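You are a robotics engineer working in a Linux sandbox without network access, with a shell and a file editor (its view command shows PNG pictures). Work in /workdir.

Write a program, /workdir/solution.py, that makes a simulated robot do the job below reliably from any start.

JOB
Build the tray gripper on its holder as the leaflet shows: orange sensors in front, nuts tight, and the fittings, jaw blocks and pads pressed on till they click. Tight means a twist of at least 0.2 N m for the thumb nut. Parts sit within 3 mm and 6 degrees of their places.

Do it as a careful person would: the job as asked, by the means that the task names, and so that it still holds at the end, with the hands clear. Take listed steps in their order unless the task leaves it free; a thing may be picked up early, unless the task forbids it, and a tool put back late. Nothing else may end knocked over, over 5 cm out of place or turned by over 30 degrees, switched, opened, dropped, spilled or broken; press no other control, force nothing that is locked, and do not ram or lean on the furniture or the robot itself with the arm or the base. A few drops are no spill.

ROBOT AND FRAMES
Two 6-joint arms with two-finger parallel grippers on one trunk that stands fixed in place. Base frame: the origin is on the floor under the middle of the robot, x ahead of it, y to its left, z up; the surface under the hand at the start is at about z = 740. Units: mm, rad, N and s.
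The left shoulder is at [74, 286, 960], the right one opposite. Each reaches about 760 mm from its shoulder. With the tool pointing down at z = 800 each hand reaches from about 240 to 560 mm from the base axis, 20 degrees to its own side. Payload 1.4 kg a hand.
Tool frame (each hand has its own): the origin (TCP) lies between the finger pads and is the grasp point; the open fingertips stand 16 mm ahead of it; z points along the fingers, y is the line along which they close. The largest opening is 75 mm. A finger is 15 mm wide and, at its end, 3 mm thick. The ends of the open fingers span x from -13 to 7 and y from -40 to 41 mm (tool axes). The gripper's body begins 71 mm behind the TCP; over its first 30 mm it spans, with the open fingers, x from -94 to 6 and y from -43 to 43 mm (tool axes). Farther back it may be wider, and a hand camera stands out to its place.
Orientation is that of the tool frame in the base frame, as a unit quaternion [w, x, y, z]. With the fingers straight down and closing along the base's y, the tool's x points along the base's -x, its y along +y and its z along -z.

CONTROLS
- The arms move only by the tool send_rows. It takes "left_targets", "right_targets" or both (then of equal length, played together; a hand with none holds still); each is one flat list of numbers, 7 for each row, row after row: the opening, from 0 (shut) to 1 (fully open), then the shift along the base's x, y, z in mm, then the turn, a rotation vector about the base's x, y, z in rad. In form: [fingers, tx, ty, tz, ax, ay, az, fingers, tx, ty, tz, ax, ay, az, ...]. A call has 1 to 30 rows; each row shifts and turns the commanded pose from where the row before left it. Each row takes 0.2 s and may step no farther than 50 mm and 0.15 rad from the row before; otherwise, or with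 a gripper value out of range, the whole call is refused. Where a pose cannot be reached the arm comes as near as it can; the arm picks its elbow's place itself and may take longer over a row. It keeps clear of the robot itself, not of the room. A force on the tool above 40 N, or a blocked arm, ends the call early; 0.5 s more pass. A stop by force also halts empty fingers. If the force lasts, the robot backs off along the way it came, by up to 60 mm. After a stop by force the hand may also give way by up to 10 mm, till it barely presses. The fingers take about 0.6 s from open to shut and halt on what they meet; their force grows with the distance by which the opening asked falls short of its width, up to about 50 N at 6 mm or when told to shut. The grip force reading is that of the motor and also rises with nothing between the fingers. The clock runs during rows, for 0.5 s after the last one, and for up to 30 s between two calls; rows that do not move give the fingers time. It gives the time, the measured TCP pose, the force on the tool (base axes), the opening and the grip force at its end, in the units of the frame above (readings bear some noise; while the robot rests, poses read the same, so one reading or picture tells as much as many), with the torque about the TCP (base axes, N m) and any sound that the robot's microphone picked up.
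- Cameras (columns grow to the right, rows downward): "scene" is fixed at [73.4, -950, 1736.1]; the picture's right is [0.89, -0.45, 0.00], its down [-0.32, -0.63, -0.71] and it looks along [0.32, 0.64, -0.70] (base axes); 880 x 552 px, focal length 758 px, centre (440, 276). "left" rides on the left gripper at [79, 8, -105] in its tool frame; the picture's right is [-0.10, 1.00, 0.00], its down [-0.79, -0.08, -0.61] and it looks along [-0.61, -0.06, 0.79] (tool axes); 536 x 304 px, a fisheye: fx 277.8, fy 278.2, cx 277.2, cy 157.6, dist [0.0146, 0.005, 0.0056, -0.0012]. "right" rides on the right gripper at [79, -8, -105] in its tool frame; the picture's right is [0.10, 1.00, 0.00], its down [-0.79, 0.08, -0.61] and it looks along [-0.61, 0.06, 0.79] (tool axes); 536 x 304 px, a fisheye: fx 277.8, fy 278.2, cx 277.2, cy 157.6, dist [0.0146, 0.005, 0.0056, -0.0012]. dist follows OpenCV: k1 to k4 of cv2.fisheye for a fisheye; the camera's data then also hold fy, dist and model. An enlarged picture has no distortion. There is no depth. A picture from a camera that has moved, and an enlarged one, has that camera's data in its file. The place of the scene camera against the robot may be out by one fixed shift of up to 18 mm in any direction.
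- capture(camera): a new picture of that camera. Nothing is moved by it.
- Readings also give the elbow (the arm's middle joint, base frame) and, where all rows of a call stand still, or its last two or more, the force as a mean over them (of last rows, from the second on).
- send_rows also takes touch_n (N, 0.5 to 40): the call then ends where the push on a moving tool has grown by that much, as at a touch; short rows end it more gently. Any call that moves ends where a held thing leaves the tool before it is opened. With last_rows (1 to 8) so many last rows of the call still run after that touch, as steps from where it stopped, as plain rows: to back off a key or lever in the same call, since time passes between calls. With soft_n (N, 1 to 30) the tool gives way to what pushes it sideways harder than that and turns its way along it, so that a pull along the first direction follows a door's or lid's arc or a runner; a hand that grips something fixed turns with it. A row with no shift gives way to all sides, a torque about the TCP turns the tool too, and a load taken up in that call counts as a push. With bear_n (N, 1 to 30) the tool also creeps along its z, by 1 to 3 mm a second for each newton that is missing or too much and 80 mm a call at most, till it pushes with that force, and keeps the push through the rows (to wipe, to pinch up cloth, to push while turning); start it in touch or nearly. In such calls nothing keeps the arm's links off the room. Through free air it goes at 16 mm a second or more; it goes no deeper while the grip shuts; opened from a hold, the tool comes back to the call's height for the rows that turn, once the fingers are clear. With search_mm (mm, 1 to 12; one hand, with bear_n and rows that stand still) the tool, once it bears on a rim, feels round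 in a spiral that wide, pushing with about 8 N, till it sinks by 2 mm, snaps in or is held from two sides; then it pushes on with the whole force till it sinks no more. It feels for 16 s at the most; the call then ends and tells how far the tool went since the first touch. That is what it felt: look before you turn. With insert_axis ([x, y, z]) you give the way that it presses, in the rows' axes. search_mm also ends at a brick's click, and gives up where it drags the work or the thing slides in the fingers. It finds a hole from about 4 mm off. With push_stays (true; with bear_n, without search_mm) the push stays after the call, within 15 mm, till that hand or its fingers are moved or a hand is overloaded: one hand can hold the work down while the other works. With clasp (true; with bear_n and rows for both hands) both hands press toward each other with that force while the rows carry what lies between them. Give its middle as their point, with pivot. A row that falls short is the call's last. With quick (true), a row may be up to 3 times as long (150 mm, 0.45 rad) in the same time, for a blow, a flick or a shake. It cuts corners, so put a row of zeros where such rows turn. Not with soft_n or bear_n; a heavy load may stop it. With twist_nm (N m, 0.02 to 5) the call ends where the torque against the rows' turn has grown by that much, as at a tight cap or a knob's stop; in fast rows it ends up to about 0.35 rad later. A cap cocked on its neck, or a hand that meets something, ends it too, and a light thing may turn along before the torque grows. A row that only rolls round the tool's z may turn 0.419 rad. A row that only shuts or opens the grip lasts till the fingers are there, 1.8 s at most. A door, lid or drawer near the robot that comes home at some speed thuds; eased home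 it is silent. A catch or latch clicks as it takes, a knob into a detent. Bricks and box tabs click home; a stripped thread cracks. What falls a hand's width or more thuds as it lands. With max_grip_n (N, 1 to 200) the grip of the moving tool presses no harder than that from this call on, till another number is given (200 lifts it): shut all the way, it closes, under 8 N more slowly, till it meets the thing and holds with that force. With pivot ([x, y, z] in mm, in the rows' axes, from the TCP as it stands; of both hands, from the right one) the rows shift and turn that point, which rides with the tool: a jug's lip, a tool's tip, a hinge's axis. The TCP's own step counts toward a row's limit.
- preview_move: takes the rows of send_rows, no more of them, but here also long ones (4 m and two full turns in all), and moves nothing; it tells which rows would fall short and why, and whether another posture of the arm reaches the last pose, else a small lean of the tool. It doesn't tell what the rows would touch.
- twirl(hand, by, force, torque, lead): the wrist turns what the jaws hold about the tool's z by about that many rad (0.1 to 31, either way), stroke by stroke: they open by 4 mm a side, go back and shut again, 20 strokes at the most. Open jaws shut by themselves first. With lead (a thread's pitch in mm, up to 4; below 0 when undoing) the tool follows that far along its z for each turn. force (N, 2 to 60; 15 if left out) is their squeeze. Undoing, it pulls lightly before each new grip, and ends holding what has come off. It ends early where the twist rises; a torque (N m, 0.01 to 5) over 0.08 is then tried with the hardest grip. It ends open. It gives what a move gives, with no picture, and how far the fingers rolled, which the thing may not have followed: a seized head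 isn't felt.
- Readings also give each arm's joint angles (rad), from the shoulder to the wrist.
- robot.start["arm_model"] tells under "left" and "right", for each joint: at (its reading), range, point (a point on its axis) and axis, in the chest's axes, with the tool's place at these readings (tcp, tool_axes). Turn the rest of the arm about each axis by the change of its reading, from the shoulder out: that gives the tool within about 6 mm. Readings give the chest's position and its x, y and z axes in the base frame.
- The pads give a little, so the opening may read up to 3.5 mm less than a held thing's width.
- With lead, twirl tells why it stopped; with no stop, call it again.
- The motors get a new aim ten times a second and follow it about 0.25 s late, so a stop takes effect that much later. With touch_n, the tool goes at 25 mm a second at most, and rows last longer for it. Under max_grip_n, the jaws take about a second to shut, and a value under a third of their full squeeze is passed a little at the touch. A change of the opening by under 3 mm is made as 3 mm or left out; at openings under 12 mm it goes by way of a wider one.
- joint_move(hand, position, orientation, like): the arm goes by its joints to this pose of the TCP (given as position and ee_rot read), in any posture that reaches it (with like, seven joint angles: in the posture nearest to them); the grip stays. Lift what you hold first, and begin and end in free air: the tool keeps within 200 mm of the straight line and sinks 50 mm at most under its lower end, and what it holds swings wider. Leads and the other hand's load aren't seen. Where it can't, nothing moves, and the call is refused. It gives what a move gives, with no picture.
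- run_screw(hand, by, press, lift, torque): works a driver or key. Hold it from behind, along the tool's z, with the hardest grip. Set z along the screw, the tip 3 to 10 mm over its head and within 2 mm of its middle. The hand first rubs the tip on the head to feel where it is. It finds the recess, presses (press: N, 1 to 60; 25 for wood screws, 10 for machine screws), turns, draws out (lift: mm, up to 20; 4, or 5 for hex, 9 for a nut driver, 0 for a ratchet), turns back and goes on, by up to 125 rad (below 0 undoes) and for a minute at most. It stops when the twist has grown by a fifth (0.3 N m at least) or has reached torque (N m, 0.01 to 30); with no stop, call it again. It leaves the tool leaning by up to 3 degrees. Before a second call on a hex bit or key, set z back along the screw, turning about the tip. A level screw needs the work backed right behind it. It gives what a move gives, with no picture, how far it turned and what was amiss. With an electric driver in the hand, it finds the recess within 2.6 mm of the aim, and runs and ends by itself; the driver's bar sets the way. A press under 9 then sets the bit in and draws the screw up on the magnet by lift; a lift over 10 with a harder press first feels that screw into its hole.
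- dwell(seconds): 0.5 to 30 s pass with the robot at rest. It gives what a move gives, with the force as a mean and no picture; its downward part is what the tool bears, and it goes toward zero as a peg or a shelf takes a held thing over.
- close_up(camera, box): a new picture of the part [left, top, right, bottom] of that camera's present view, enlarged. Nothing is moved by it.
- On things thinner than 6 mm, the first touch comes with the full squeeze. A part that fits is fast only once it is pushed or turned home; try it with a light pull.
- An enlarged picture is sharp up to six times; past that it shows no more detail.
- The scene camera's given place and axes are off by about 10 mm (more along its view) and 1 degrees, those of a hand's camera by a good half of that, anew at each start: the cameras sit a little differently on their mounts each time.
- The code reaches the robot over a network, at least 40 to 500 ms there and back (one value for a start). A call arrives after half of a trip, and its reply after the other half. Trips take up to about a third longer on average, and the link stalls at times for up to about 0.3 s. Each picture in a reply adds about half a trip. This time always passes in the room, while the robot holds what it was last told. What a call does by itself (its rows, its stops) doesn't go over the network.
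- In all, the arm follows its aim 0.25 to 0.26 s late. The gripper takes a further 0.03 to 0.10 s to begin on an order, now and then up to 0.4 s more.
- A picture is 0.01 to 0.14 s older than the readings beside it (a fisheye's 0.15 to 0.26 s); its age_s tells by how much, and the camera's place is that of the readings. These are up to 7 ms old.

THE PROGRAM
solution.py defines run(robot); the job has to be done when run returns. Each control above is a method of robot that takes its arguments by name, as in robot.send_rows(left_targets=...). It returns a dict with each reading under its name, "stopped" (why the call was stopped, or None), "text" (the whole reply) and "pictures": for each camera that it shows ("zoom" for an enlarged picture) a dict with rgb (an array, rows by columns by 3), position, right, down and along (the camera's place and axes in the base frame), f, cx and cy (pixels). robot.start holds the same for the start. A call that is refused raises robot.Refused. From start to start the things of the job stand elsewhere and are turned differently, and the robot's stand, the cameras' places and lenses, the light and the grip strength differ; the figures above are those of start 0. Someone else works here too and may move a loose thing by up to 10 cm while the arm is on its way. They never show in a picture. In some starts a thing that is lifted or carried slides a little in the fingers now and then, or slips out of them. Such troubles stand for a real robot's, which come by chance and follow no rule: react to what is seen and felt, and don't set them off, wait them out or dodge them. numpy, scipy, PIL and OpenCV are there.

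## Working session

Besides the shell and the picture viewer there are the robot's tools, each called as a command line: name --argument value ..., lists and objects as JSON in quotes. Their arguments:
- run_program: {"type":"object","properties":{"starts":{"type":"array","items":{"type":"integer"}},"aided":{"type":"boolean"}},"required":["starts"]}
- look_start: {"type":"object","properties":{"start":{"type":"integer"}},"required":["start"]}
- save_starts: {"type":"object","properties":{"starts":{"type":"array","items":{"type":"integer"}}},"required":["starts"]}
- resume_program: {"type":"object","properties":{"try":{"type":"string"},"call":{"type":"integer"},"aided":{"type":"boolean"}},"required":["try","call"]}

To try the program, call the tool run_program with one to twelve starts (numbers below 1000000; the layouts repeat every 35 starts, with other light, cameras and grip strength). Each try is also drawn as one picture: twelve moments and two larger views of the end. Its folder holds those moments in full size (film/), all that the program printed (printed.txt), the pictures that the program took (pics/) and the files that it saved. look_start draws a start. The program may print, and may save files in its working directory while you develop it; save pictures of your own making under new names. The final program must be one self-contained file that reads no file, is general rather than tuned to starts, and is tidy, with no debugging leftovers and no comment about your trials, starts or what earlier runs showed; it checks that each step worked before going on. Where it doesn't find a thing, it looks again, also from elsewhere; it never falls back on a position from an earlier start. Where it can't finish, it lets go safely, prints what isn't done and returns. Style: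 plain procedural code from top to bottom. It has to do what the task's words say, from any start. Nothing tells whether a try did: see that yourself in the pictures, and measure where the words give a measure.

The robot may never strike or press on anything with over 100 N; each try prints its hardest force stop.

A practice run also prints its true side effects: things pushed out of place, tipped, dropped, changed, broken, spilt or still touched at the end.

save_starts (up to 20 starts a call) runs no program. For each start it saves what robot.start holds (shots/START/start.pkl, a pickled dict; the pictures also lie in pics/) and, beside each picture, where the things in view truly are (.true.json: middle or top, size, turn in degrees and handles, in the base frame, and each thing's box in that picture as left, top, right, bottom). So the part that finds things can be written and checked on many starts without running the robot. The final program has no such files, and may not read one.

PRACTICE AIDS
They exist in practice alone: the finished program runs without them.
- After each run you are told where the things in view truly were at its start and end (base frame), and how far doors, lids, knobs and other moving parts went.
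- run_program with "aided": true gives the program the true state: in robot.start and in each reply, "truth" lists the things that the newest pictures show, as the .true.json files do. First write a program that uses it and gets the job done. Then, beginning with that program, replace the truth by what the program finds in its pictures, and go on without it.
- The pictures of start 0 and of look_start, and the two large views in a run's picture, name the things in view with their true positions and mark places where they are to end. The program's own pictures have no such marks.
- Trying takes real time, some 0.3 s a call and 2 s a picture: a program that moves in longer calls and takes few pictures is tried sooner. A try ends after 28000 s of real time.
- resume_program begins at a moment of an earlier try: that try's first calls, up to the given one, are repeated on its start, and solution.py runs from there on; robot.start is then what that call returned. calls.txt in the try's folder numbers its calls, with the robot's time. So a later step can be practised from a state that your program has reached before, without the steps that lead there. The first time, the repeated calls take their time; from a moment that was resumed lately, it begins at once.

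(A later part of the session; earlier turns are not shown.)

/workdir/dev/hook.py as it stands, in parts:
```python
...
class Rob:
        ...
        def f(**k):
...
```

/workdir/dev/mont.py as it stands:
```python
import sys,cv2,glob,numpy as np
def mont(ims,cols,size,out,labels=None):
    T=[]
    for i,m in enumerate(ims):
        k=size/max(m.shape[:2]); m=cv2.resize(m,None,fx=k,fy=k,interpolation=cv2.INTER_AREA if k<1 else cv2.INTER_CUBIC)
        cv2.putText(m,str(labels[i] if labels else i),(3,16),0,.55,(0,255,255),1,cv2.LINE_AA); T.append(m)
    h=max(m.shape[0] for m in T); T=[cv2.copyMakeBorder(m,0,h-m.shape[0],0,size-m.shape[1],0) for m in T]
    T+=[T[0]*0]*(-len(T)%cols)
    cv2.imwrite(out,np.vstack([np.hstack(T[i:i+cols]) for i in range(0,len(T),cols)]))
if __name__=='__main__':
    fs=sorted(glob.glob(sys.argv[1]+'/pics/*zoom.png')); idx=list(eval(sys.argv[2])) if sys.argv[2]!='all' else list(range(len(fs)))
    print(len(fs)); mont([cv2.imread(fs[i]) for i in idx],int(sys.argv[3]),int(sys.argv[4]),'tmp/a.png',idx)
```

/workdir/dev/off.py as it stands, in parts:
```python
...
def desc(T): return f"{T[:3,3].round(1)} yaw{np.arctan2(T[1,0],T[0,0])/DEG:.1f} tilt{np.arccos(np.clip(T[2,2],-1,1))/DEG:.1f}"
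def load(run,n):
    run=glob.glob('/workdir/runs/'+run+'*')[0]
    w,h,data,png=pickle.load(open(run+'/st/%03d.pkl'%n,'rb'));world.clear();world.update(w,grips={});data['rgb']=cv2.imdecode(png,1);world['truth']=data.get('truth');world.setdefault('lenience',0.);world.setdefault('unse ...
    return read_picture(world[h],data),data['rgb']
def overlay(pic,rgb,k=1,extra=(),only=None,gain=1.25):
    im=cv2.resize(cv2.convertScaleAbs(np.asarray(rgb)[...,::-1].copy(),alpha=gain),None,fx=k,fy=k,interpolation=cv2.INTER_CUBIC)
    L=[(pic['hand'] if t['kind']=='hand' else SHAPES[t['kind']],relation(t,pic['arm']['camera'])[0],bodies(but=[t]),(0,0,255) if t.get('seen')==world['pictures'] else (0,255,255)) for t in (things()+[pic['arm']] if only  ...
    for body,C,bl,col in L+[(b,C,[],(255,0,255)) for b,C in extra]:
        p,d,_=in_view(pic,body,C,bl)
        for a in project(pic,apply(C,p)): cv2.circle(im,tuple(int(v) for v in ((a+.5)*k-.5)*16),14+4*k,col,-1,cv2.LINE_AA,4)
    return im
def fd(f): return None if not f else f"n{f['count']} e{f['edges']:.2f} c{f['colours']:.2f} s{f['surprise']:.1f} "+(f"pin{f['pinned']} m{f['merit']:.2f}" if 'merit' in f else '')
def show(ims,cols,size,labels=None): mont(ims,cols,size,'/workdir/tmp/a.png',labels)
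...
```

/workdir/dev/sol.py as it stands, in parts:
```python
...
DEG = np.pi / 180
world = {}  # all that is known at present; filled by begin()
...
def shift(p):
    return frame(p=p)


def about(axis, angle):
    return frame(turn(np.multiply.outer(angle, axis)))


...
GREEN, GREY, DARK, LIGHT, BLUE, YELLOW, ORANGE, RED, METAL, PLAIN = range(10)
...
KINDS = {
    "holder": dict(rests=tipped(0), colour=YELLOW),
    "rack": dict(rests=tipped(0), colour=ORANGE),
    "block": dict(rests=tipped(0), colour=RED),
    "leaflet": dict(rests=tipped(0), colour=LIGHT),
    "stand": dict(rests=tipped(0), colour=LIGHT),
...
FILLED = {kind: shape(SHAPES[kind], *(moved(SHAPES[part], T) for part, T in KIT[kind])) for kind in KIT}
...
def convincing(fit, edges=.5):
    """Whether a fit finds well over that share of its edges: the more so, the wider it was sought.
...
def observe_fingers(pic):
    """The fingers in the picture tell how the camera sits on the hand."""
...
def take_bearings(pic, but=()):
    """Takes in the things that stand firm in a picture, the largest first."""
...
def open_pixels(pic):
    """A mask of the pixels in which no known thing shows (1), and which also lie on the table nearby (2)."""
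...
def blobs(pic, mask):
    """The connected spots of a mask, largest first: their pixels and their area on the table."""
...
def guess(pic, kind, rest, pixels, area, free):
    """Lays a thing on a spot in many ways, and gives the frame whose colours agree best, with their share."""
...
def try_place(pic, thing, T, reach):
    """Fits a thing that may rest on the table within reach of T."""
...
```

```bash
cd /workdir; for s in 19 14 16; do echo == $s; python3 dev/sm.py 023_start$s | cut -c1-420; done
```

```text
== 19
== 023_start19
survey 118.9 p 34 
dowel c46 p34: [l t18s0>t18s0 sk0,0] !check_load(c60) L4.11 p0.74 @[0.1 -0. 0.3] y0.0 t0.4  58s
dowel c71 p41: [r t45s0>t45s0 sk0,0] L7.67 p0.9 @[0. 0. 0.6] y-0.0 t0.3  62s
adapter c98 p49: NONE NUDGE FORGET(adapter c107) GO_AND_SEE FOUND NONE NUDGE FORGET(adapter c120) GO_AND_SEE FOUND [r t45s0>t45s0 sl0.5 sk0,-15 LAY] STOP(c130 row 2: the force on the tool passed its limit at 40 N (the r) !take(c133) NONE NUDGE FORGET(adapter c144) GO_AND_SEE FOUND [r t45s0>t45s0 sl0.5 sk0,-15 LAY] [l t-9s0>t-9s0 sk0,0] FORGET(adapter c168) - !take(c169) GO_AND_SEE FOUND [l t-9s0>t-9s0 sk0,0] L49.1 p3
head c199 p75: [l t-9s0>t-9s0 sk0,0] L37.5 p-0.7 @[-0.1 0.3 0.4] y-0.1 t0.6  60s
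nut c224 p83: [l t18s0>t18s0 sk0,0] !check_load(c238) L13.8 L8.85 p8.27 L5.94 p6.93 @[0.2 0.1 6.5] y-52.3 t0.4 STOP(c273 row 15: the force on the tool passed its limit at 44 N (the) STOP(c286 row 13: the force on the tool passed its limit at 40 N (the) missing [] 749.7s
== 14
== 023_start14
survey 258.8 p 52  GO_AND_SEE - - FALLEN - GO_AND_SEE FALLEN GO_AND_SEE GO_AND_SEE GO_AND_SEE
dowel c70 p52: [r t18s0>t18s0 sk0,0] STOP(c80 row 21: the force on the tool passed its limit at 48 N (the) !travel(c81) !bring(c81) !install(c81) PUT_AWAY [r t18s0>t18s0 sk0,0] L8.21 p0.26 @[0. 0. 0.3] y-0.0 t0.4  96s
dowel c109 p63: [r t0s0>t0s0 sk0,0 LAY] !travel(c111) !take(c111) [r t0s0>t0s0 sk0,0 LAY] FORGET(dowel c113) - !take(c113) GO_AND_SEE STOP(c114 row 10: the force on the tool passed its limit at 42 N (the) !travel(c115) - GO_AND_SEE - - - - GO_AND_SEE - - - - GO_AND_SEE FOUND [r t45s0>t45s0 sk0,0] L4.74 p0.36 @[0. 0. 0.5] y-0.0 t0.1  152s
adapter c162 p92: [l t45s0>t45s0 sk0,0] STOP(c173 row 4: the held thing left the tool [reset] {'stops so far':) FORGET(adapter c173) !travel(c173) !bring(c173) !install(c173) GO_AND_SEE FOUND [l t45s0>t45s0 sk0,0] STOP(c185 ow 3: the held thing left the tool [reset] {'stops so far':) FORGET(adapter c185) !take(c185) GO_AND_SEE FOUND [r t45s0>t45s0 sk0,0] L50.2 p38.6 L28.5 p0.06 @[-0.1 0. -0.1] y0.3 t0.1  112s
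head c215 p110: [r t27s0>t27s0 sk0,0] L41.2 p28.6 L28.0 p28.0 FEEL p-1.5 @[-0. -0.1 0. ] y0.5 t0.2  93s
nut c242 p117: [r t18s0>t18s0 sk0,0] L8.36 p6.13 @[-0. 0.2 6.2] y14.1 t0.3  207s
nut c305 p129: [r t27s0>t27s0 sk0,0] L6.21 p5.7 @[0. 0.1 6.3] y45.1 t0.2  207s
fitting c366 p141: [r t18s0>t18s0 sk0,0] L11.3 L11.6 L11.8 L6.9 p2.07 L0.95 L-0.0 <snap> L-3.1 @[0. -0. 0.1] y0.0 t0.2  119s
fitting c411 p151: [r t18s0>t18s0 sk0,0] !check_load(c423) L5.79 p1.55 L0.96 L0.58 <snap> L-2.0 @[-0. -0. 0.] y-0.0 t0.3  71s
jaw c439 p158: [l t45s0>t-45s0 sk0,0 LAY] [l t-9s0>t81s0 sk0,0] L0.9 p-0.2 L-0.3 L-1.7 L-2.8 L-4.5 @[-0. -0. 0.3] y0.0 t1.8 PRESS_ON_TOP <snap> @[0.1 0.1 -0.2] y-0.6 t0.3  196s
jaw c501 p171: [l t-31s12>t63s0 sl1 sk12,15 LAY] [l t-54s0>t36s0 sk0,0] STOP(c530 row 7: the held thing left the tool [reset] {'stops so far':) FORGET(jaw c530) !travel(c530) !bring(c530) !install(c530) GO_AND_SEE FOUND [r t-36s0>t54s0 sl1 sk0,0 LAY] !travel(c546) STOP(c549 row 3: the force on the tool passed its limit at 40 N (the) [r t-45s0>t45s0 sk0,0] !travel(c554) !take(c554) [r t-45s0>t45s0 sk0,0] STOP(c556 row
buffer c621 p197: [r t27s0>t26s0 sk0,0] L8.1 p-0.4 @[0. -0.1 0.2] y0.0 t0.5  67s
buffer c645 p204: [r t45s0>t45s0 sk0,0] L12.2 L7.49 p-0.1 @[0. 0. 0.1] y0.0 t0.1  80s
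sensor c675 p213: [r t9s0>t9s0 sk0,0] L9.92 L10.2 L12.6 L12.9 L7.58 p0.77 @[-0.7 -0.2 1.7] y-0.0 t1.4  126s
sensor c719 p224: [r t18s0>t18s0 sk0,0] <thud> STOP(c729 row 19: the held thing left the tool [reset] {'heard': 'thud) <T : thud | stops so far: 5,> FORGET(sensor c729) !travel(c729) !bring(c729) !install(c729) GO_AND_SEE - GO_AND_SEE FALLEN [r t-26s8>t63s0 sk0,0] !travel(c743) !take(c743) [r t40s23>t-54s0 sk0,0] FORGET(sensor c746) - !take(c746) GO_AND_SEE FOUND [r t-32s15>t63s0 sk0,0] !travel(c753) !take(c753) [r t
 missing ['stand'] 2445.1s
== 16
== 023_start16
survey 266.1 p 45  GO_AND_SEE FALLEN - GO_AND_SEE - GO_AND_SEE - GO_AND_SEE - - - GO_AND_SEE
dowel c62 p45: [l t9s0>t9s0 sk0,0] !check_load(c76) L9.69 L5.14 p1.93 L1.35 p1.12 @[-0. -0.1 0.2] y-0.0 t0.5  63s
dowel c95 p53: [l t9s0>t9s0 sk0,0] !check_load(c107) L6.69 p0.67 @[0.1 0. 0.2] y-0.0 t0.7  36s
adapter c117 p60: [l t9s0>t9s0 sk0,0] L49.2 p38.0 L32.5 p-0.2 @[-0.3 0.3 -0.2] y0.0 t0.3  57s
head c144 p67: [l t9s0>t9s0 sk0,0] L43.8 L45.7 L39.7 p28.8 L28.2 p28.6 FEEL p-0.5 @[0.1 0.2 -0.3] y-0.3 t0.4  110s
nut c184 p76: [l t18s0>t18s0 sk0,0] L6.4 p6.72 @[0.2 0.1 6.7] y15.2 t0.3  187s
nut c240 p89: [l t9s0>t9s0 sk0,0] L6.76 p6.36 @[0. 0.1 6.2] y8.5 t0.3  186s
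fitting c295 p101: [r t18s0>t18s0 sk0,0] !bring(c306) !install(c306) PUT_AWAY [l t27s0>t27s0 sk0,0] !check_load(c322) !take(c322) PUT_AWAY [l t9s0>t9s0 sk0,0] L8.55 p2.62 L0.38 L0.06 <snap> L-2.2 @[-0. -0. 0.1] y0.0 t0.2  162s
fitting c356 p116: [r t27s0>t27s0 sk0,0] L4.98 p3.36 L0.73 L0.65 <snap> L-0.9 @[-0. -0. -0.] y-0.0 t0.6  96s
jaw c389 p124: [l t45s0>t-45s0 sk0,0 LAY] [r t-45s0>t45s0 sk0,0] L2.86 p1.09 L0.22 <snap> L-1.6 @[0. -0.1 0.2] y-0.4 t0.5  133s
jaw c437 p135: [l t9s0>t9s0 sk0,0 LAY] [l t18s0>t90s90 sk0,0] L1.99 p0.04 L-0.7 L-1.6 <snap> L-3.6 @[-0.1 -0.1 -0. ] y0.5 t0.4  141s
buffer c483 p146: [r t27s0>t27s0 sk0,0] L7.48 p0.9 @[0.1 -0.1 0.2] y0.0 t0.6  58s
buffer c506 p153: [l t36s0>t36s0 sk0,0] L6.64 p0.18 @[0. 0.1 -0.1] y-0.0 t0.2  68s
sensor c528 p160: [r t18s0>t18s0 sk0,0] L8.57 p0.76 @[0. -0.1 -0.1] y-0.0 t0.7  62s
sensor c551 p167: [r t26s0>t27s0 sk0,0] L8.1 p1.32 @[-0. 0. 0.3] y-0.0 t0.3  63s
plate c576 p175: GO_AND_SEE - GO_AND_SEE GO_AND_SEE - - GO_AND_SEE missing [] 1784.3s
```

```bash
cd /workdir; for s in 5 16 14; do echo == $s; grep -n "settle\|find_fallen True\|PIC.*fish" runs/023_start$s/log.txt | grep -v "> settle" | awk -F: '$1<420' | cut -c1-150 | grep -i "fish\|stand\|plate\|fallen" | head -24; done; cat src/55_fallen.py
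```

```text
== 5
1:   0.2 c0  PIC 1 l fish
4:   1.1 c0  PIC 2 r fish
15:   9.6 c3   PIC 3 r fish
24:  14.6 c5   PIC 4 r fish
30:  19.3 c7   PIC 5 r fish
38:  24.3 c9   PIC 6 r fish
62:  44.0 c16   PIC 12 r fish
79:  55.5 c20   PIC 15 r fish
87:  64.1 c23   PIC 16 l fish
101:  77.4 c28   PIC 20 l fish
110:  84.9 c31   PIC 22 l fish
126:  98.7 c36   PIC 26 l fish
136: 103.6 c38   PIC 27 l fish
145: 111.8 c41   PIC 29 l fish
158: 120.9 c44   PIC 31 l fish
179: 151.5 c47   PIC 33 l fish
203: 191.3 c51   PIC 35 r fish
219: 227.8 c54    < find_fallen True [ 593.9 -148.6  740.8] yaw-1.3 tilt1.3 mid [ 594.  -147.4  795.8] on None
226: 238.3 c56   PIC 39 r fish
256: 279.2 c62   PIC 44 r fish
== 16
1:   0.1 c0  PIC 1 l fish
4:   0.6 c0  PIC 2 r fish
15:   9.9 c3   PIC 3 r fish
36:  23.6 c8   PIC 7 r fish
45:  30.6 c11   PIC 9 r fish
61:  42.7 c15   PIC 12 r fish
69:  50.1 c18   PIC 14 r fish
79:  60.5 c22   PIC 17 r fish
94:  71.5 c26   PIC 19 l fish
112:  85.1 c31   PIC 23 l fish
123:  91.6 c34   PIC 25 l fish
133: 100.4 c37   PIC 27 l fish
145: 107.1 c40   PIC 29 l fish
157: 116.0 c43   PIC 31 l fish
165: 123.0 c45   PIC 32 l fish
182: 142.2 c47    < find_fallen True [ 571.6 -166.8  747.9] yaw152.2 tilt16.3 mid [ 557.4 -160.6  800.7] on None
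198: 167.3 c50   PIC 36 l fish
221: 191.3 c53   PIC 38 l fish
240: 215.2 c56   PIC 40 l fish
276: 258.6 c61   PIC 44 l fish
== 14
1:   0.1 c0  PIC 1 l fish
4:   1.1 c0  PIC 2 r fish
17:  10.1 c3   PIC 3 r fish
40:  27.7 c9   PIC 8 r fish
51:  35.0 c12   PIC 10 r fish
72:  53.4 c18   PIC 15 r fish
92:  64.8 c22   PIC 18 r fish
109:  77.9 c27   PIC 22 r fish
122:  91.7 c32   PIC 25 l fish
130:  97.4 c34   PIC 26 l fish
141: 110.6 c40   PIC 31 l fish
149: 116.4 c42   PIC 32 l fish
161: 123.4 c45   PIC 34 l fish
168: 128.8 c47   PIC 35 l fish
177: 134.2 c49   PIC 36 l fish
194: 169.4 c52    < find_fallen True [282.8 284.8 752.2] yaw179.6 tilt93.2 mid [282.7 339.8 749.2] on None
206: 201.6 c55   PIC 41 l fish
219: 219.4 c58    < find_fallen True [329.3  32.9 765.5] yaw-0.5 tilt89.7 mid [328.5 -22.1 765.8] on None
226: 229.2 c60   PIC 45 l fish
245: 244.0 c65   PIC 48 r fish
264: 255.4 c69   PIC 51 r fish
# ---------------------------------------------------------------------------------- finding parts that fell

def what_is_new(pic):
    """The picture without the edges of all that is known, and with the distance of the known scene in each pixel."""
    camera, (width, height) = pose(pic["arm"]["camera"]), pic["size"]
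    eye, points = camera[:3, 3], table_points(pic, pixel_grid(pic))
    busy = hands_in(pic) + [(SHAPES["leaflet"], pose(t)) for t in things("leaflet")] + [(SHELF, np.eye(4))]
    share = unblocked(eye, points, bodies() + hands_in(pic))
    known = unblocked(eye, points, busy, -2.5) < np.minimum(share + 1e-3, 1)
    depth = share * length(points - eye)
    known |= (depth > 550) | (within_table(eye + share[:, None] * (points - eye)) < -10)
    edges = pic["edges"][0] * (1 - cv2.dilate(full_size(pic, known), np.ones((5, 5))))[..., None]
    for thing in things():
        C = inverse(camera) @ pose(thing)
        points, directions, _ = in_view(pic, SHAPES[thing["kind"]], C, bodies(but=[thing]))
        if len(points):
            strokes = project(pic, apply(C, np.stack([points - 3.5 * directions, points + 3.5 * directions], axis=1)))
            turns, kept = turns_of(image_edges(pic, C, points, directions)[1]), np.ones((8, height, width), np.uint8)
            thickness = int(3 + 2.5 * pic["f"][0] / length(apply(C, points.mean(0))))
            for k in range(8):
                cv2.polylines(kept[k], strokes[(turns - k + 1) % 8 < 3].round().astype(np.int32), False, 0, thickness)
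            edges *= kept.transpose(1, 2, 0)
    return {**pic, **coarser(edges, pic["colours"][0]), "depth": [full_size(pic, depth)[..., None]]}


def attitudes(kind):
    """Many turns in which a part may lie after a fall, most of them near a way in which it can rest."""
    random, rests = world["random"], np.array(KINDS[kind]["rests"])
    count = 500 if KINDS[kind]["sides"] > 2 else 1500
    tilts = frame(turn(random.normal(size=(count, 3)) * random.choice([.05, .2, .5, 1.5], (count, 1))))
    return about(Z, random.uniform(0, 2 * np.pi, count)) @ tilts @ rests[random.integers(len(rests), size=count)]


def lay_on_edges(new, kind, attitude, ways, floors, turns):
    """Lays a part, turned like that, so that its outline runs through an edge pixel, for each of these pixels (its ray,
    the point of the known scene behind it and its edge's turn). Gives the best score, with its frame."""
    body, random, camera = SHAPES[kind], world["random"], pose(new["arm"]["camera"])
    eye, T = camera[:3, 3], resting(kind, attitude, *floors[:, :2].mean(0))
    points, directions = outline(body, apply(inverse(T), eye))
    keep, patches = random.permutation(len(points))[:60], coloured(body, T[2, :3])
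    patches = random.permutation(patches[(unit(apply(inverse(T), eye) - patches[:, :3]) * patches[:, 3:6]).sum(1) > .2])[:25]
    wanted = turns_of(image_edges(new, inverse(camera) @ T, points[keep], directions[keep])[1])
    every = apply(T, np.vstack([points[keep], patches[:, :3]]))
    chosen = every[((wanted == turns[:, None]) + random.random((len(turns), len(keep)))).argmax(1)]
    heights = chosen[:, 2] + (floors[:, 2] - TABLE) * (random.random(len(turns)) < .7)
    moves = eye + ways * ((heights - eye[2]) / np.minimum(ways[:, 2], -.05))[:, None] - chosen
    seen = apply(inverse(camera), every + moves[:, None])
    pixels, n = project(new, seen), len(keep)
    shown = inside(new, pixels) & (length(seen) < look_up(new["depth"], 0, pixels, 0) + 3)
    level = int(np.clip(np.log2(.08 * body["radius"] * new["f"][0] / length(seen[:, 0]).mean()), 0, 4))
    edges = np.where(shown[:, :n], look_up(new["edges"], level, pixels[:, :n], wanted), .15)
    colours = np.where(shown[:, n:], look_up(new["colours"], max(level - 1, 0), pixels[:, n:], patches[:, 6].astype(int)), .4)
    scores = edges.mean(1) + .4 * (colours.sum(1) + 1) / (len(patches) + 2)
    return scores.max(), shift(moves[scores.argmax()]) @ T


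def cast_about(new, kind):
    """Different frames at which a part would explain the new edges of a picture."""
    body, random, camera = SHAPES[kind], world["random"], pose(new["arm"]["camera"])
    strength, tinged = new["edges"][0].max(2), cv2.dilate(new["colours"][0][..., KINDS[kind]["colour"]], np.ones((7, 7)))
    odds = (strength ** 2 * (strength > .15) * (1 + 8 * tinged)).ravel().astype(float) + 1e-12
    rows, columns = np.unravel_index(random.choice(len(odds), 4000, p=odds / odds.sum()), strength.shape)
    ways = rays(new, np.c_[columns, rows]) @ camera[:3, :3].T
    floors, turns = camera[:3, 3] + ways * new["depth"][0][rows, columns], new["edges"][0][rows, columns].argmax(1)
    guesses, found = [], []
    for attitude in attitudes(kind):
        near = random.choice(np.argsort(length(floors - random.choice(floors)))[:random.integers(200, 4000)], 200)
        guesses.append(lay_on_edges(new, kind, attitude, ways[near], floors[near], turns[near]))
    for _, T in sorted(guesses, key=lambda guess: -guess[0]):
        if len(found) < 24 and all(length(apply(T - U, body["middle"])) > .3 * body["radius"] or T[:3, 2] @ U[:3, 2] < .96 for U in found):
            found.append(T)
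    return found


def room_for(kind, T, obstacles):
    """How far a part at the frames T keeps from the table and the obstacles."""
    return clearance(apply(T, np.vstack([SHAPES[kind]["edges"][:, :3], SHAPES[kind]["patches"][:, :3]])), 0., obstacles, 20)


def holes_for(kind):
    """Where a part may stick after a fall: in a fixture, or in the seat that is being worked on. Gives things and frames."""
    holes = [(fixture, pose(fixture) @ T) for fixture in things(*KIT) for part, T in KIT[fixture["kind"]] if part == kind]
    return holes + [(s["on"], pose(s["on"]) @ s["seat"]) for s in world["steps"] if s["kind"] == kind and "seat" in s and not s["part"]]


def support(kind, fit, sight):
    """Adds to a fit the frame near it, along the line of sight, at which the part touches something or sticks
    in a hole, and how far off that is."""
    for holder, home in holes_for(kind):
        tip = inverse(home) @ fit["T"]
        if -3 < tip[2, 3] < KINDS[kind]["travel"] - 1.5 and length(tip[:2, 3]) < (12 if kind == "plate" else 5) and tip[2, 2] > .9:
            return fit.update(on=holder, off=0.)
    slides = np.arange(-12., 12.5)
    frames = shift(np.outer(slides, sight)) @ fit["T"]
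    firm, every = (room_for(kind, frames, obstacles) for obstacles in (bodies(but=loose_things()), bodies()))
    off = np.abs(slides) + 3 * (np.maximum(-firm - .5, 0) + np.maximum(every - .5, 0))
    fit.update(on=None, off=off.min(), T=frames[off.argmin()])


def fallen_fits(pic, kind, starts):
    """Fits of a part that may lie anyhow in a picture, at these frames or at others, the best first."""
    body, new, camera = SHAPES[kind], what_is_new(pic), pose(pic["arm"]["camera"])
    homes = [T @ shift(share * KINDS[kind]["travel"] * Z) for _, T in holes_for(kind) for share in (0, .6)]
    fits = []
    for T in starts + homes + cast_about(new, kind):
        fit = match(new, body, inverse(camera) @ T, spread(body["middle"], .15 * body["radius"], 10), bodies())
        if fit and fit["edges"] > .4 and (fit := match(new, body, fit["C"], spread(body["middle"], .04 * body["radius"], 3), bodies())):
            found = edges_found(new, body, fit["C"], bodies())
            fit.update(T=camera @ fit["C"], new=found.sum() / (len(found) + 1))
            support(kind, fit, unit(apply(fit["T"], body["middle"]) - camera[:3, 3]))
            fits.append(fit)
    fits = [f for f in fits if f["count"] > 20 and min(f["edges"], f["colours"] + .2, f["new"] + .1) > .6 and f["off"] < 25]
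    return sorted(fits, key=lambda fit: .3 * fit["off"] / fit["scale"] - merit(fit) - 20 * fit["new"])


def find_fallen(pic, thing, starts):
    """Looks in a close-up for a part that may lie anyhow, and takes in its place. Tells whether it is there."""
    kind = thing["kind"]
    for fit in fallen_fits(pic, kind, starts):
        edges, new = fit["edges"] + world["lenience"], fit["new"] + world["lenience"]
        if (min(edges, new) > .72 and fit["count"] * (edges - .62) > 8 and fit["off"] < 8 + 6 * fit["scale"]
                and (fit["colours"] > .7 or fit["count"] * (edges - .75) > 14)):
            put(thing, None, fit["T"], np.eye(6))
            put(thing, None, fit["T"], play(thing, (10, 10, 3 if fit["on"] else 1), 12))
            accept(pic, thing, fit)
            attach(thing, fit["on"])
            turn_over(pic, thing)
            for other in loose_things():
                if other is not thing and room_for(kind, pose(thing), [(SHAPES[other["kind"]], pose(other))]) < -5:
                    forget(other)
            return True
    return False
```

```bash
cd /workdir; cat dev/off.py; sed -n 60,211p src/20_shapes.py
```

```text
# offline: load the state saved at a picture.  from off import *; pic,rgb=load('007_start0',14)
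import sys,glob,pickle,os,time
sys.path.insert(0,'/workdir/dev')
import sol
from sol import *
from mont import mont
np.set_printoptions(precision=2,suppress=True,linewidth=200)
def desc(T): return f"{T[:3,3].round(1)} yaw{np.arctan2(T[1,0],T[0,0])/DEG:.1f} tilt{np.arccos(np.clip(T[2,2],-1,1))/DEG:.1f}"
def load(run,n):
    run=glob.glob('/workdir/runs/'+run+'*')[0]
    w,h,data,png=pickle.load(open(run+'/st/%03d.pkl'%n,'rb'));world.clear();world.update(w,grips={});data['rgb']=cv2.imdecode(png,1);world['truth']=data.get('truth');world.setdefault('lenience',0.);world.setdefault('unseen',np.ones(len(TABLE_GRID)));[(t.setdefault('last',None),t.setdefault('misses',0)) for t in world['things']];world.setdefault('green',np.ones(len(TABLE_GRID)))
    return read_picture(world[h],data),data['rgb']
def overlay(pic,rgb,k=1,extra=(),only=None,gain=1.25):
    im=cv2.resize(cv2.convertScaleAbs(np.asarray(rgb)[...,::-1].copy(),alpha=gain),None,fx=k,fy=k,interpolation=cv2.INTER_CUBIC)
    L=[(pic['hand'] if t['kind']=='hand' else SHAPES[t['kind']],relation(t,pic['arm']['camera'])[0],bodies(but=[t]),(0,0,255) if t.get('seen')==world['pictures'] else (0,255,255)) for t in (things()+[pic['arm']] if only is None else only)]
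    for body,C,bl,col in L+[(b,C,[],(255,0,255)) for b,C in extra]:
        p,d,_=in_view(pic,body,C,bl)
        for a in project(pic,apply(C,p)): cv2.circle(im,tuple(int(v) for v in ((a+.5)*k-.5)*16),14+4*k,col,-1,cv2.LINE_AA,4)
    return im
def fd(f): return None if not f else f"n{f['count']} e{f['edges']:.2f} c{f['colours']:.2f} s{f['surprise']:.1f} "+(f"pin{f['pinned']} m{f['merit']:.2f}" if 'merit' in f else '')
def show(ims,cols,size,labels=None): mont(ims,cols,size,'/workdir/tmp/a.png',labels)
def topview(mark=None,tools=(),c=None,r=260,k=1.2):
    c=(middle(mark) if c is None else c)[:2];n=int(2*r*k);im=np.full((n,n,3),(120,150,110),np.uint8);px=lambda p:np.c_[(c[1]-p[:,1]+r)*k,(c[0]-p[:,0]+r)*k].astype(np.int32)
    S=[(apply(pose(t),s),t is mark) for t in things() for s in SHAPES[t['kind']]['solids']]
    for p,m in sorted(S,key=lambda s:s[0][:,2].max()):
        h=cv2.convexHull(px(p));v=int(min(255,60+(p[:,2].max()-TABLE)*1.6));cv2.fillConvexPoly(im,h,(0,0,255) if m else (v,v,v));cv2.polylines(im,[h],True,(0,0,0))
    for T,g in tools:
        for s in hand_shape(g)['solids']: cv2.polylines(im,[cv2.convexHull(px(apply(T,s)))],True,(255,0,0))
    for h in HANDS: cv2.circle(im,tuple(int(v) for v in px(BASE[h][None])[0]),int(490*k),(0,255,255))
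    return im
    """A bare pin with a chamfered tip at the origin."""
    return [rod((0, 0, tip), radius, height - tip, METAL, (0,)), rod((0, 0, 0), radius - 1.2, tip, PLAIN, (), 6)]


def face(centre, inner, outer, normal, colour):
    """Colour patches on a flat ring."""
    outs = about(Z, np.arange(8) * np.pi / 4)[:, :3, 0]
    return {"patches": [[*(centre + (inner + (outer - inner) * k) * o), *normal, colour] for o in outs for k in (.3, .7)]}


def moved(piece, T):
    R, out = T[:3, :3], {"solids": [apply(T, corners) for corners in piece.get("solids", [])]}
    for key, places, directions in (("edges", [0], [3, 6, 9]), ("patches", [0], [3]), ("rods", [0, 3], []), ("discs", [0], [])):
        rows = np.array(piece.get(key, []), float)
        for i in places + directions if len(rows) else []:
            rows[:, i:i + 3] = rows[:, i:i + 3] @ R.T + (T[:3, 3] if i in places else 0)
        out[key] = list(rows)
    return out


def planes_of(corners):
    planes = ConvexHull(corners).equations
    return planes[np.unique(planes.round(3) + 0., axis=0, return_index=True)[1]]


def shape(*pieces):
    """Joins pieces to one shape, ready for use."""
    out = {"solids": [s for piece in pieces for s in piece.get("solids", [])]}
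    for key, width in (("edges", 12), ("patches", 7), ("rods", 7), ("discs", 4)):
        out[key] = np.array([row for piece in pieces for row in piece.get(key, [])], float).reshape(-1, width)
    out["planes"] = [planes_of(corners) for corners in out["solids"]]
    points, keep = out["patches"][:, :3], np.ones(len(out["patches"]), bool)
    for disc in out["discs"]:
        distance = length(points - disc[:3])
        keep &= (distance > disc[3] + .5) | np.isclose(distance, .45 * disc[3])
    for planes in out["planes"]:
        keep &= depth_outside(planes, points + .5 * out["patches"][:, 3:6]) > 0
    out["patches"] = out["patches"][keep]
    out["corners"], out["boxes"] = np.vstack(out["solids"]), [(c.min(0), c.max(0)) for c in out["solids"]]
    out["low"], out["high"] = out["corners"].min(0), out["corners"].max(0)
    out["middle"], out["radius"] = (out["low"] + out["high"]) / 2, length(out["high"] - out["low"]) / 2
    return out


def depth_outside(planes, points):
    return (points @ planes[:, :3].T + planes[:, 3]).max(-1)


def both(make):
    return [piece for side in (-1, 1) for piece in make(side)]


def tabs(axis, reach):
    """The two low tabs by which a fixture is screwed to the table."""
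    ends = np.array([[reach, -13, 0], [reach + 23, 13, 6]])[:, [axis, 1 - axis, 2]]
    return [moved(box(*ends, edges=False), about(Z, angle)) for angle in (0, np.pi)]


def plate_shape():
    """A plate with two windows, which leave three bars between its ends."""
    outline = [(-30, 0), (30, 0), (32, 2), (32, 68), (30, 110), (-30, 110), (-32, 68), (-32, 2)]
    pieces = [box((left, -2, low), (right, 2, high), METAL, edges=False) for left, right, low, high in (
        (-32, 32, 0, 32), (-32, 32, 84.4, 110), (-32, -23.2, 31, 85.4), (-4.95, 4.95, 31, 85.4), (23.2, 32, 31, 85.4))]
    for side in (-1, 1):
        y, normal = 2 * side, side * Y
        pieces.append(ring(np.r_[0, y, 10], 2.75, normal))
        for (a, b), (c, d), other in zip(outline[::2], outline[1::2], (-Z, X, Z, -X)):
            pieces.append(edge((a, y, b), (c, y, d), normal, other))
        for s in (-1, 1):
            pieces += [edge((s * x, y, 38), (s * x, y, 79), normal) for x in (4.95, 23.2)]
            pieces += [edge((s * 32, y, z), (s * 32, y, z + 20), normal, s * X) for z in (68, 88)]
            pieces += [edge((s * 10.5, y, z), (s * 17.5, y, z), normal) for z in (32.1, 84.3)]
    return shape(*pieces)


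def nut_shape():
    corners = about(Z, (np.arange(12) + .5) * np.pi / 6)[:, :3, 0] * 13
    pieces = [solid([c + z * Z for c in corners for z in (4.9, 15)]), rod((0, 0, 0), 8, 4.9, YELLOW, (0,)),
              ring(15 * Z, 3.3), ring(0 * Z, 3.3, -Z), face(15 * Z, 4, 12.5, Z, YELLOW), face(4.9 * Z, 8, 12.5, -Z, YELLOW),
              {"rods": [[0, 0, 4.9, 0, 0, 15, 12.85]]}]
    for a, b in zip(corners, np.roll(corners, 1, axis=0)):
        out = unit(a + b)
        pieces += [edge(a + z * Z, b + z * Z, normal, out) for z, normal in ((4.9, -Z), (15, Z))]
        pieces.append({"patches": [[*((a + b) / 2 + 10 * Z), *out, YELLOW]]})
    return shape(*pieces)


SHAPES = {
    "holder": shape(
        box((-54.6, -79.7, .6), (54.6, 79.7, 7.4), GREY), box((-27, -55, 7.4), (27, 55, 40), METAL),
        {"patches": [[-27, y, z, -1, 0, 0, YELLOW] for y in range(-36, 37, 6) for z in (18, 30)]},
        *both(lambda s: [rod((0, 42 * s, 40), 2.9, 54.3, PLAIN, (0,)), ring(np.r_[0, 42 * s, 95.5], 2),
                         ring(np.r_[15, 13 * s, 40], 4.3, Z, DARK)])),
    "rack": shape(box((-44, -96, 0), (44, 96, 18), LIGHT), *tabs(1, 96),
                  *both(lambda s: [ring(np.r_[24 * s, y, 18], 4.4) for y in (-72, -24, 24, 72)])),
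    "stand": shape(box((-43, -41, 0), (43, 41, 24), LIGHT), *tabs(0, 43)),
    "block": shape(box((-11, -30, 0), (11, 30, 34), LIGHT), *tabs(0, 11)),
    "leaflet": shape(
        solid([(x, y, z) for y in (-210, 210) for x, z in ((0, 0), (0, 5), (149, 262), (260, 0))]),
        edge((0, -210, 5), (0, 210, 5), (-.87, 0, .5)),
        *both(lambda s: [edge((0, 210 * s, 5), (58, 210 * s, 105), (-.87, 0, .5))]),
        {"patches": [[.577 * z - 4, y, z, -.87, 0, .5, LIGHT] for y in range(-195, 196, 26) for z in (11, 40)]
         + [[-10, y, 0, *Z, GREEN] for y in range(-195, 196, 18)]
         + [[x, y, 0, *Z, GREEN] for y in (-224, 224) for x in range(0, 30, 6)]}),
    "dowel": shape(rod((0, 0, 1.35), 4, 27.9, METAL), rod((0, 0, 0), 2.7, 30.6, PLAIN, (), 6),
                   ring(30.6 * Z, 2.7, Z, METAL), ring(0 * Z, 2.7, -Z, METAL)),
    "adapter": shape(box((-26, -55, 0), (26, 55, 10), DARK),
                     *both(lambda s: [ring(np.r_[x, y * s, z], r, normal) for x, y, r in ((0, 42, 3.44), (15, 13, 4.3))
                                      for z, normal in ((10, Z), (0, -Z))])),
    "head": shape(box((-26, -90, 0), (26, 90, 32), METAL),
                  *both(lambda s: [ring(np.r_[0, 42 * s, 32], 3.35, Z, DARK), ring(np.r_[-6, 14 * s, 32], 4.12),
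                                   ring(np.r_[0, 42 * s, 0], 3.35, -Z, DARK), ring(np.r_[15, 13 * s, 0], 4.3, -Z)]),
                  *both(lambda s: both(lambda t: [rod((15 * t, 75 * s, 32), 2.9, 8, PLAIN, (0,), 8),
                                                  ring(np.r_[15 * t, 75 * s, 41], 1.85)]))),
    "nut": nut_shape(),
    "fitting": shape(*stem(4, 12), rod((0, 0, 12), 8.5, 9, PLAIN, (), 6),
                     rod((0, 0, 21), 6.9, 10.2, METAL, ()), rod((0, 0, 31.2), 7.45, 2.6, BLUE),
                     ring(34.3 * Z, 3.9, Z, DARK), face(34.3 * Z, 4.2, 7, Z, BLUE)),
    "jaw": shape(box((-58, -12, 0), (58, 12, 32), BLUE),
                 *both(lambda s: [ring(np.r_[47 * s, 0, 32], 4.35), ring(np.r_[0, 12 * s, 22], 2.75, s * Y),
                                  ring(np.r_[15 * s, 0, 0], 3.2, -Z),
                                  edge((-32.6, 2.53 * s, 32), (32.6, 2.53 * s, 32), Z),
                                  edge((32.6 * s, -2.5, 32), (32.6 * s, 2.5, 32), Z)])),
    "buffer": shape(*stem(4, 13), rod((0, 0, 13), 8, 1.5, PLAIN, ()), rod((0, 0, 14.5), 8, 16, DARK),
                    rod((0, 0, 30.5), 5.5, 2.5, DARK, (1,), 6), face(33 * Z, 0, 5.5, Z, DARK)),
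    "sensor": shape(*stem(4, 13), rod((0, 0, 13), 8.1, 4, PLAIN, (), 6),
                    rod((0, 0, 17), 6.4, 29.2, ORANGE), ring(47.1 * Z, 5.3), ring(47.3 * Z, 3.96, Z, DARK)),
    "plate": plate_shape(),
    "pin": shape(*stem(2.5, 25.4, 1.6), rod((0, 0, 25.4), 7, 14.1, RED), rod((0, 0, 39.5), 5.5, 1.5, RED, (1,), 6),
                 face(41 * Z, 0, 5.5, Z, RED), face(25 * Z, 3, 7, -Z, RED)),
    "pad": shape(box((-37, -8, 0), (37, 8, 18.6), LIGHT),
                 *both(lambda s: [edge((32.5 * s, -2.4, 0), (32.5 * s, 2.4, 0), -Z)]
                       + both(lambda t: [edge((0, 2.4 * s, 0), (32.5 * t, 2.4 * s, 0), -Z)]))),
}
SHELF = shape(box((-120, -430, 700), (178, 430, 865)))

# A finger, level by level: z, the x of its back edge and its thickness. Its front is at x = 6.
FINGER = np.array([(16, -6, 2.4), (13, -10, 2.8), (-15, -32, 8.6), (-36, -57, 17), (-48, -97, 21.5), (-64, -97, 23.5)])


def hand_shape(gap):
    """The gripper in the tool frame, with the finger edges that its own camera sees."""
    pieces = [box((-98, -46, -88), (7, 46, -63), edges=False), rod((-44, 0, -200), 32, 112, PLAIN, ())]
    for side in (-1, 1):
        corners = np.array([[[x, side * (gap / 2 + y), z] for x in (back, 6) for y in (0, thick)] for z, back, thick in FINGER])
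        pieces += [solid(corners[i:j].reshape(-1, 3)) for i, j in ((0, 3), (2, 4), (3, 6))]
        lines = [((6, 2.74, 13), (6, 6.3, -8)), ((6, 8.6, -16), (6, 20.5, -45))]
        lines += [((-3, 0, 16), (3, 0, 16)), ((-10, 0, 13), (-31, 0, -15))] if gap > 40 else []
        pieces += [edge(*((x, side * (gap / 2 + y), z) for x, y, z in line), (.7, 0, -.7)) for line in lines]
    return shape(*pieces)
```

```bash
cd /workdir; cat > dev/t6.py <<'EOF'
# why is the stand not recognised: python3 t6.py RUN n...
from off import *
import sol
ims=[];labs=[]
for a in sys.argv[1:]:
    run,n=a.split(':');pic,rgb=load(run,int(n));observe_fingers(pic);take_bearings(pic)
    t=next(t for t in world['things'] if t['kind']=='stand')
    for p in world['things']:
        if p['kind'] in('stand','plate'): p['known']=False
    free=open_pixels(pic);ex=[];colour=pic['colours'][0][...,LIGHT]>0
    for p,ar in blobs(pic,colour&(free>1))[:4]:
        if not 1500<ar: continue
        T,share=guess(pic,'stand',KINDS['stand']['rests'][0],p,ar,free);print(a,'area',round(ar),'share',round(share,2),desc(T))
        if share>.6:
            for yaw in(0,90):
                c=T[:3,3];f=try_place(pic,t,shift(c)@about(Z,yaw*DEG)@shift(-c)@T,2+.06*FILLED['stand']['radius']);print('    ',fd(f),f and (f['pinned'],convincing(f)))
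                if f and f['edges']>.55: ex.append((FILLED['stand'],f['C']))
    ims.append(overlay(pic,rgb,2,ex));labs.append(a)
show(ims,2,(1072,608),labs)
EOF
cd dev; python3 t6.py 023_start5:4 023_start5:5 023_start5:6 023_start5:12 023_start14:8 023_start14:15 023_start16:7 023_start16:9
```

```text
023_start5:5 area 7254 share 0.96 [ 587.1 -119.2  740. ] yaw0.2 tilt0.0
     n380 e0.67 c1.00 s2.0  (np.True_, np.True_)
     n382 e0.41 c0.96 s0.3  (np.True_, np.False_)
023_start5:6 area 8032 share 0.8 [ 583.3 -122.2  740. ] yaw172.4 tilt0.0
     n383 e0.60 c0.89 s1.9  (np.True_, np.True_)
     n336 e0.33 c0.75 s1.1  (np.True_, np.False_)
023_start5:12 area 14155 share 1.0 [813.6 133.6 740. ] yaw-118.1 tilt0.0
     n398 e0.38 c0.95 s3.8  (np.True_, np.False_)
     n355 e0.39 c0.93 s7.3  (np.True_, np.False_)
023_start14:8 area 4840 share 0.91 [ 585.1 -317.4  740. ] yaw17.0 tilt0.0
     n351 e0.35 c0.84 s4.8  (np.True_, np.False_)
     n289 e0.36 c0.85 s7.6  (np.True_, np.False_)
023_start14:15 area 10321 share 1.0 [801.  -45.7 740. ] yaw165.0 tilt0.0
     n405 e0.26 c0.97 s7.1  (np.True_, False)
     n349 e0.31 c1.00 s4.1  (np.True_, False)
023_start14:15 area 7434 share 0.73 [386.6 159.8 740. ] yaw4.1 tilt0.0
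     n114 e0.25 c0.65 s7.6  (np.True_, False)
     n168 e0.23 c0.65 s5.5  (np.True_, False)
023_start14:15 area 5292 share 0.79 [ 563.5 -261.9  740. ] yaw-175.1 tilt0.0
     n267 e0.59 c1.00 s4.6  (np.True_, np.True_)
     n248 e0.45 c0.91 s4.3  (np.True_, np.False_)
023_start16:7 area 1912 share 0.63 [ 533.4 -165.   740. ] yaw119.6 tilt0.0
     n87 e0.63 c0.88 s0.7  (np.True_, np.True_)
     n128 e0.62 c0.87 s1.3  (np.True_, np.True_)
023_start16:9 area 9470 share 0.9 [ 545.2 -165.7  740. ] yaw-99.9 tilt0.0
     n371 e0.42 c0.93 s2.6  (np.True_, np.False_)
     n370 e0.65 c0.95 s3.6  (np.True_, np.True_)Traceback (most recent call last):
  File "/workdir/dev/t6.py", line 19, in <module>
    show(ims,2,(1072,608),labs)
    ~~~~^^^^^^^^^^^^^^^^^^^^^^^
  File "/workdir/dev/off.py", line 21, in show
    def show(ims,cols,size,labels=None): mont(ims,cols,size,'/workdir/tmp/a.png',labels)
                                         ~~~~^^^^^^^^^^^^^^^^^^^^^^^^^^^^^^^^^^^^^^^^^^^
  File "/workdir/dev/mont.py", line 5, in mont
    k=size/max(m.shape[:2]); m=cv2.resize(m,None,fx=k,fy=k,interpolation=cv2.INTER_AREA if k<1 else cv2.INTER_CUBIC)
      ~~~~^~~~~~~~~~~~~~~~~
TypeError: unsupported operand type(s) for /: 'tuple' and 'int'
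```

```bash
cd /workdir/dev; sed -i 's/ims.append(overlay(pic,rgb,2,ex));labs.append(a)/im=overlay(pic,rgb,3,ex);c=(project(pic,apply(ex[0][1],[0,0,50]))*3).astype(int) if ex else (800,450);x,y=np.clip(c[0]-300,0,1000),np.clip(c[1]-300,0,312);ims.append(im[y:y+600,x:x+600]);labs.append(a)/; s/show(ims,2,(1072,608),labs)/show(ims,3,600,labs)/' t6.py; python3 t6.py 023_start5:5 023_start5:6 023_start14:15 023_start16:9 023_start16:12 023_start14:10 > /dev/null
```

```text
(no output)
```

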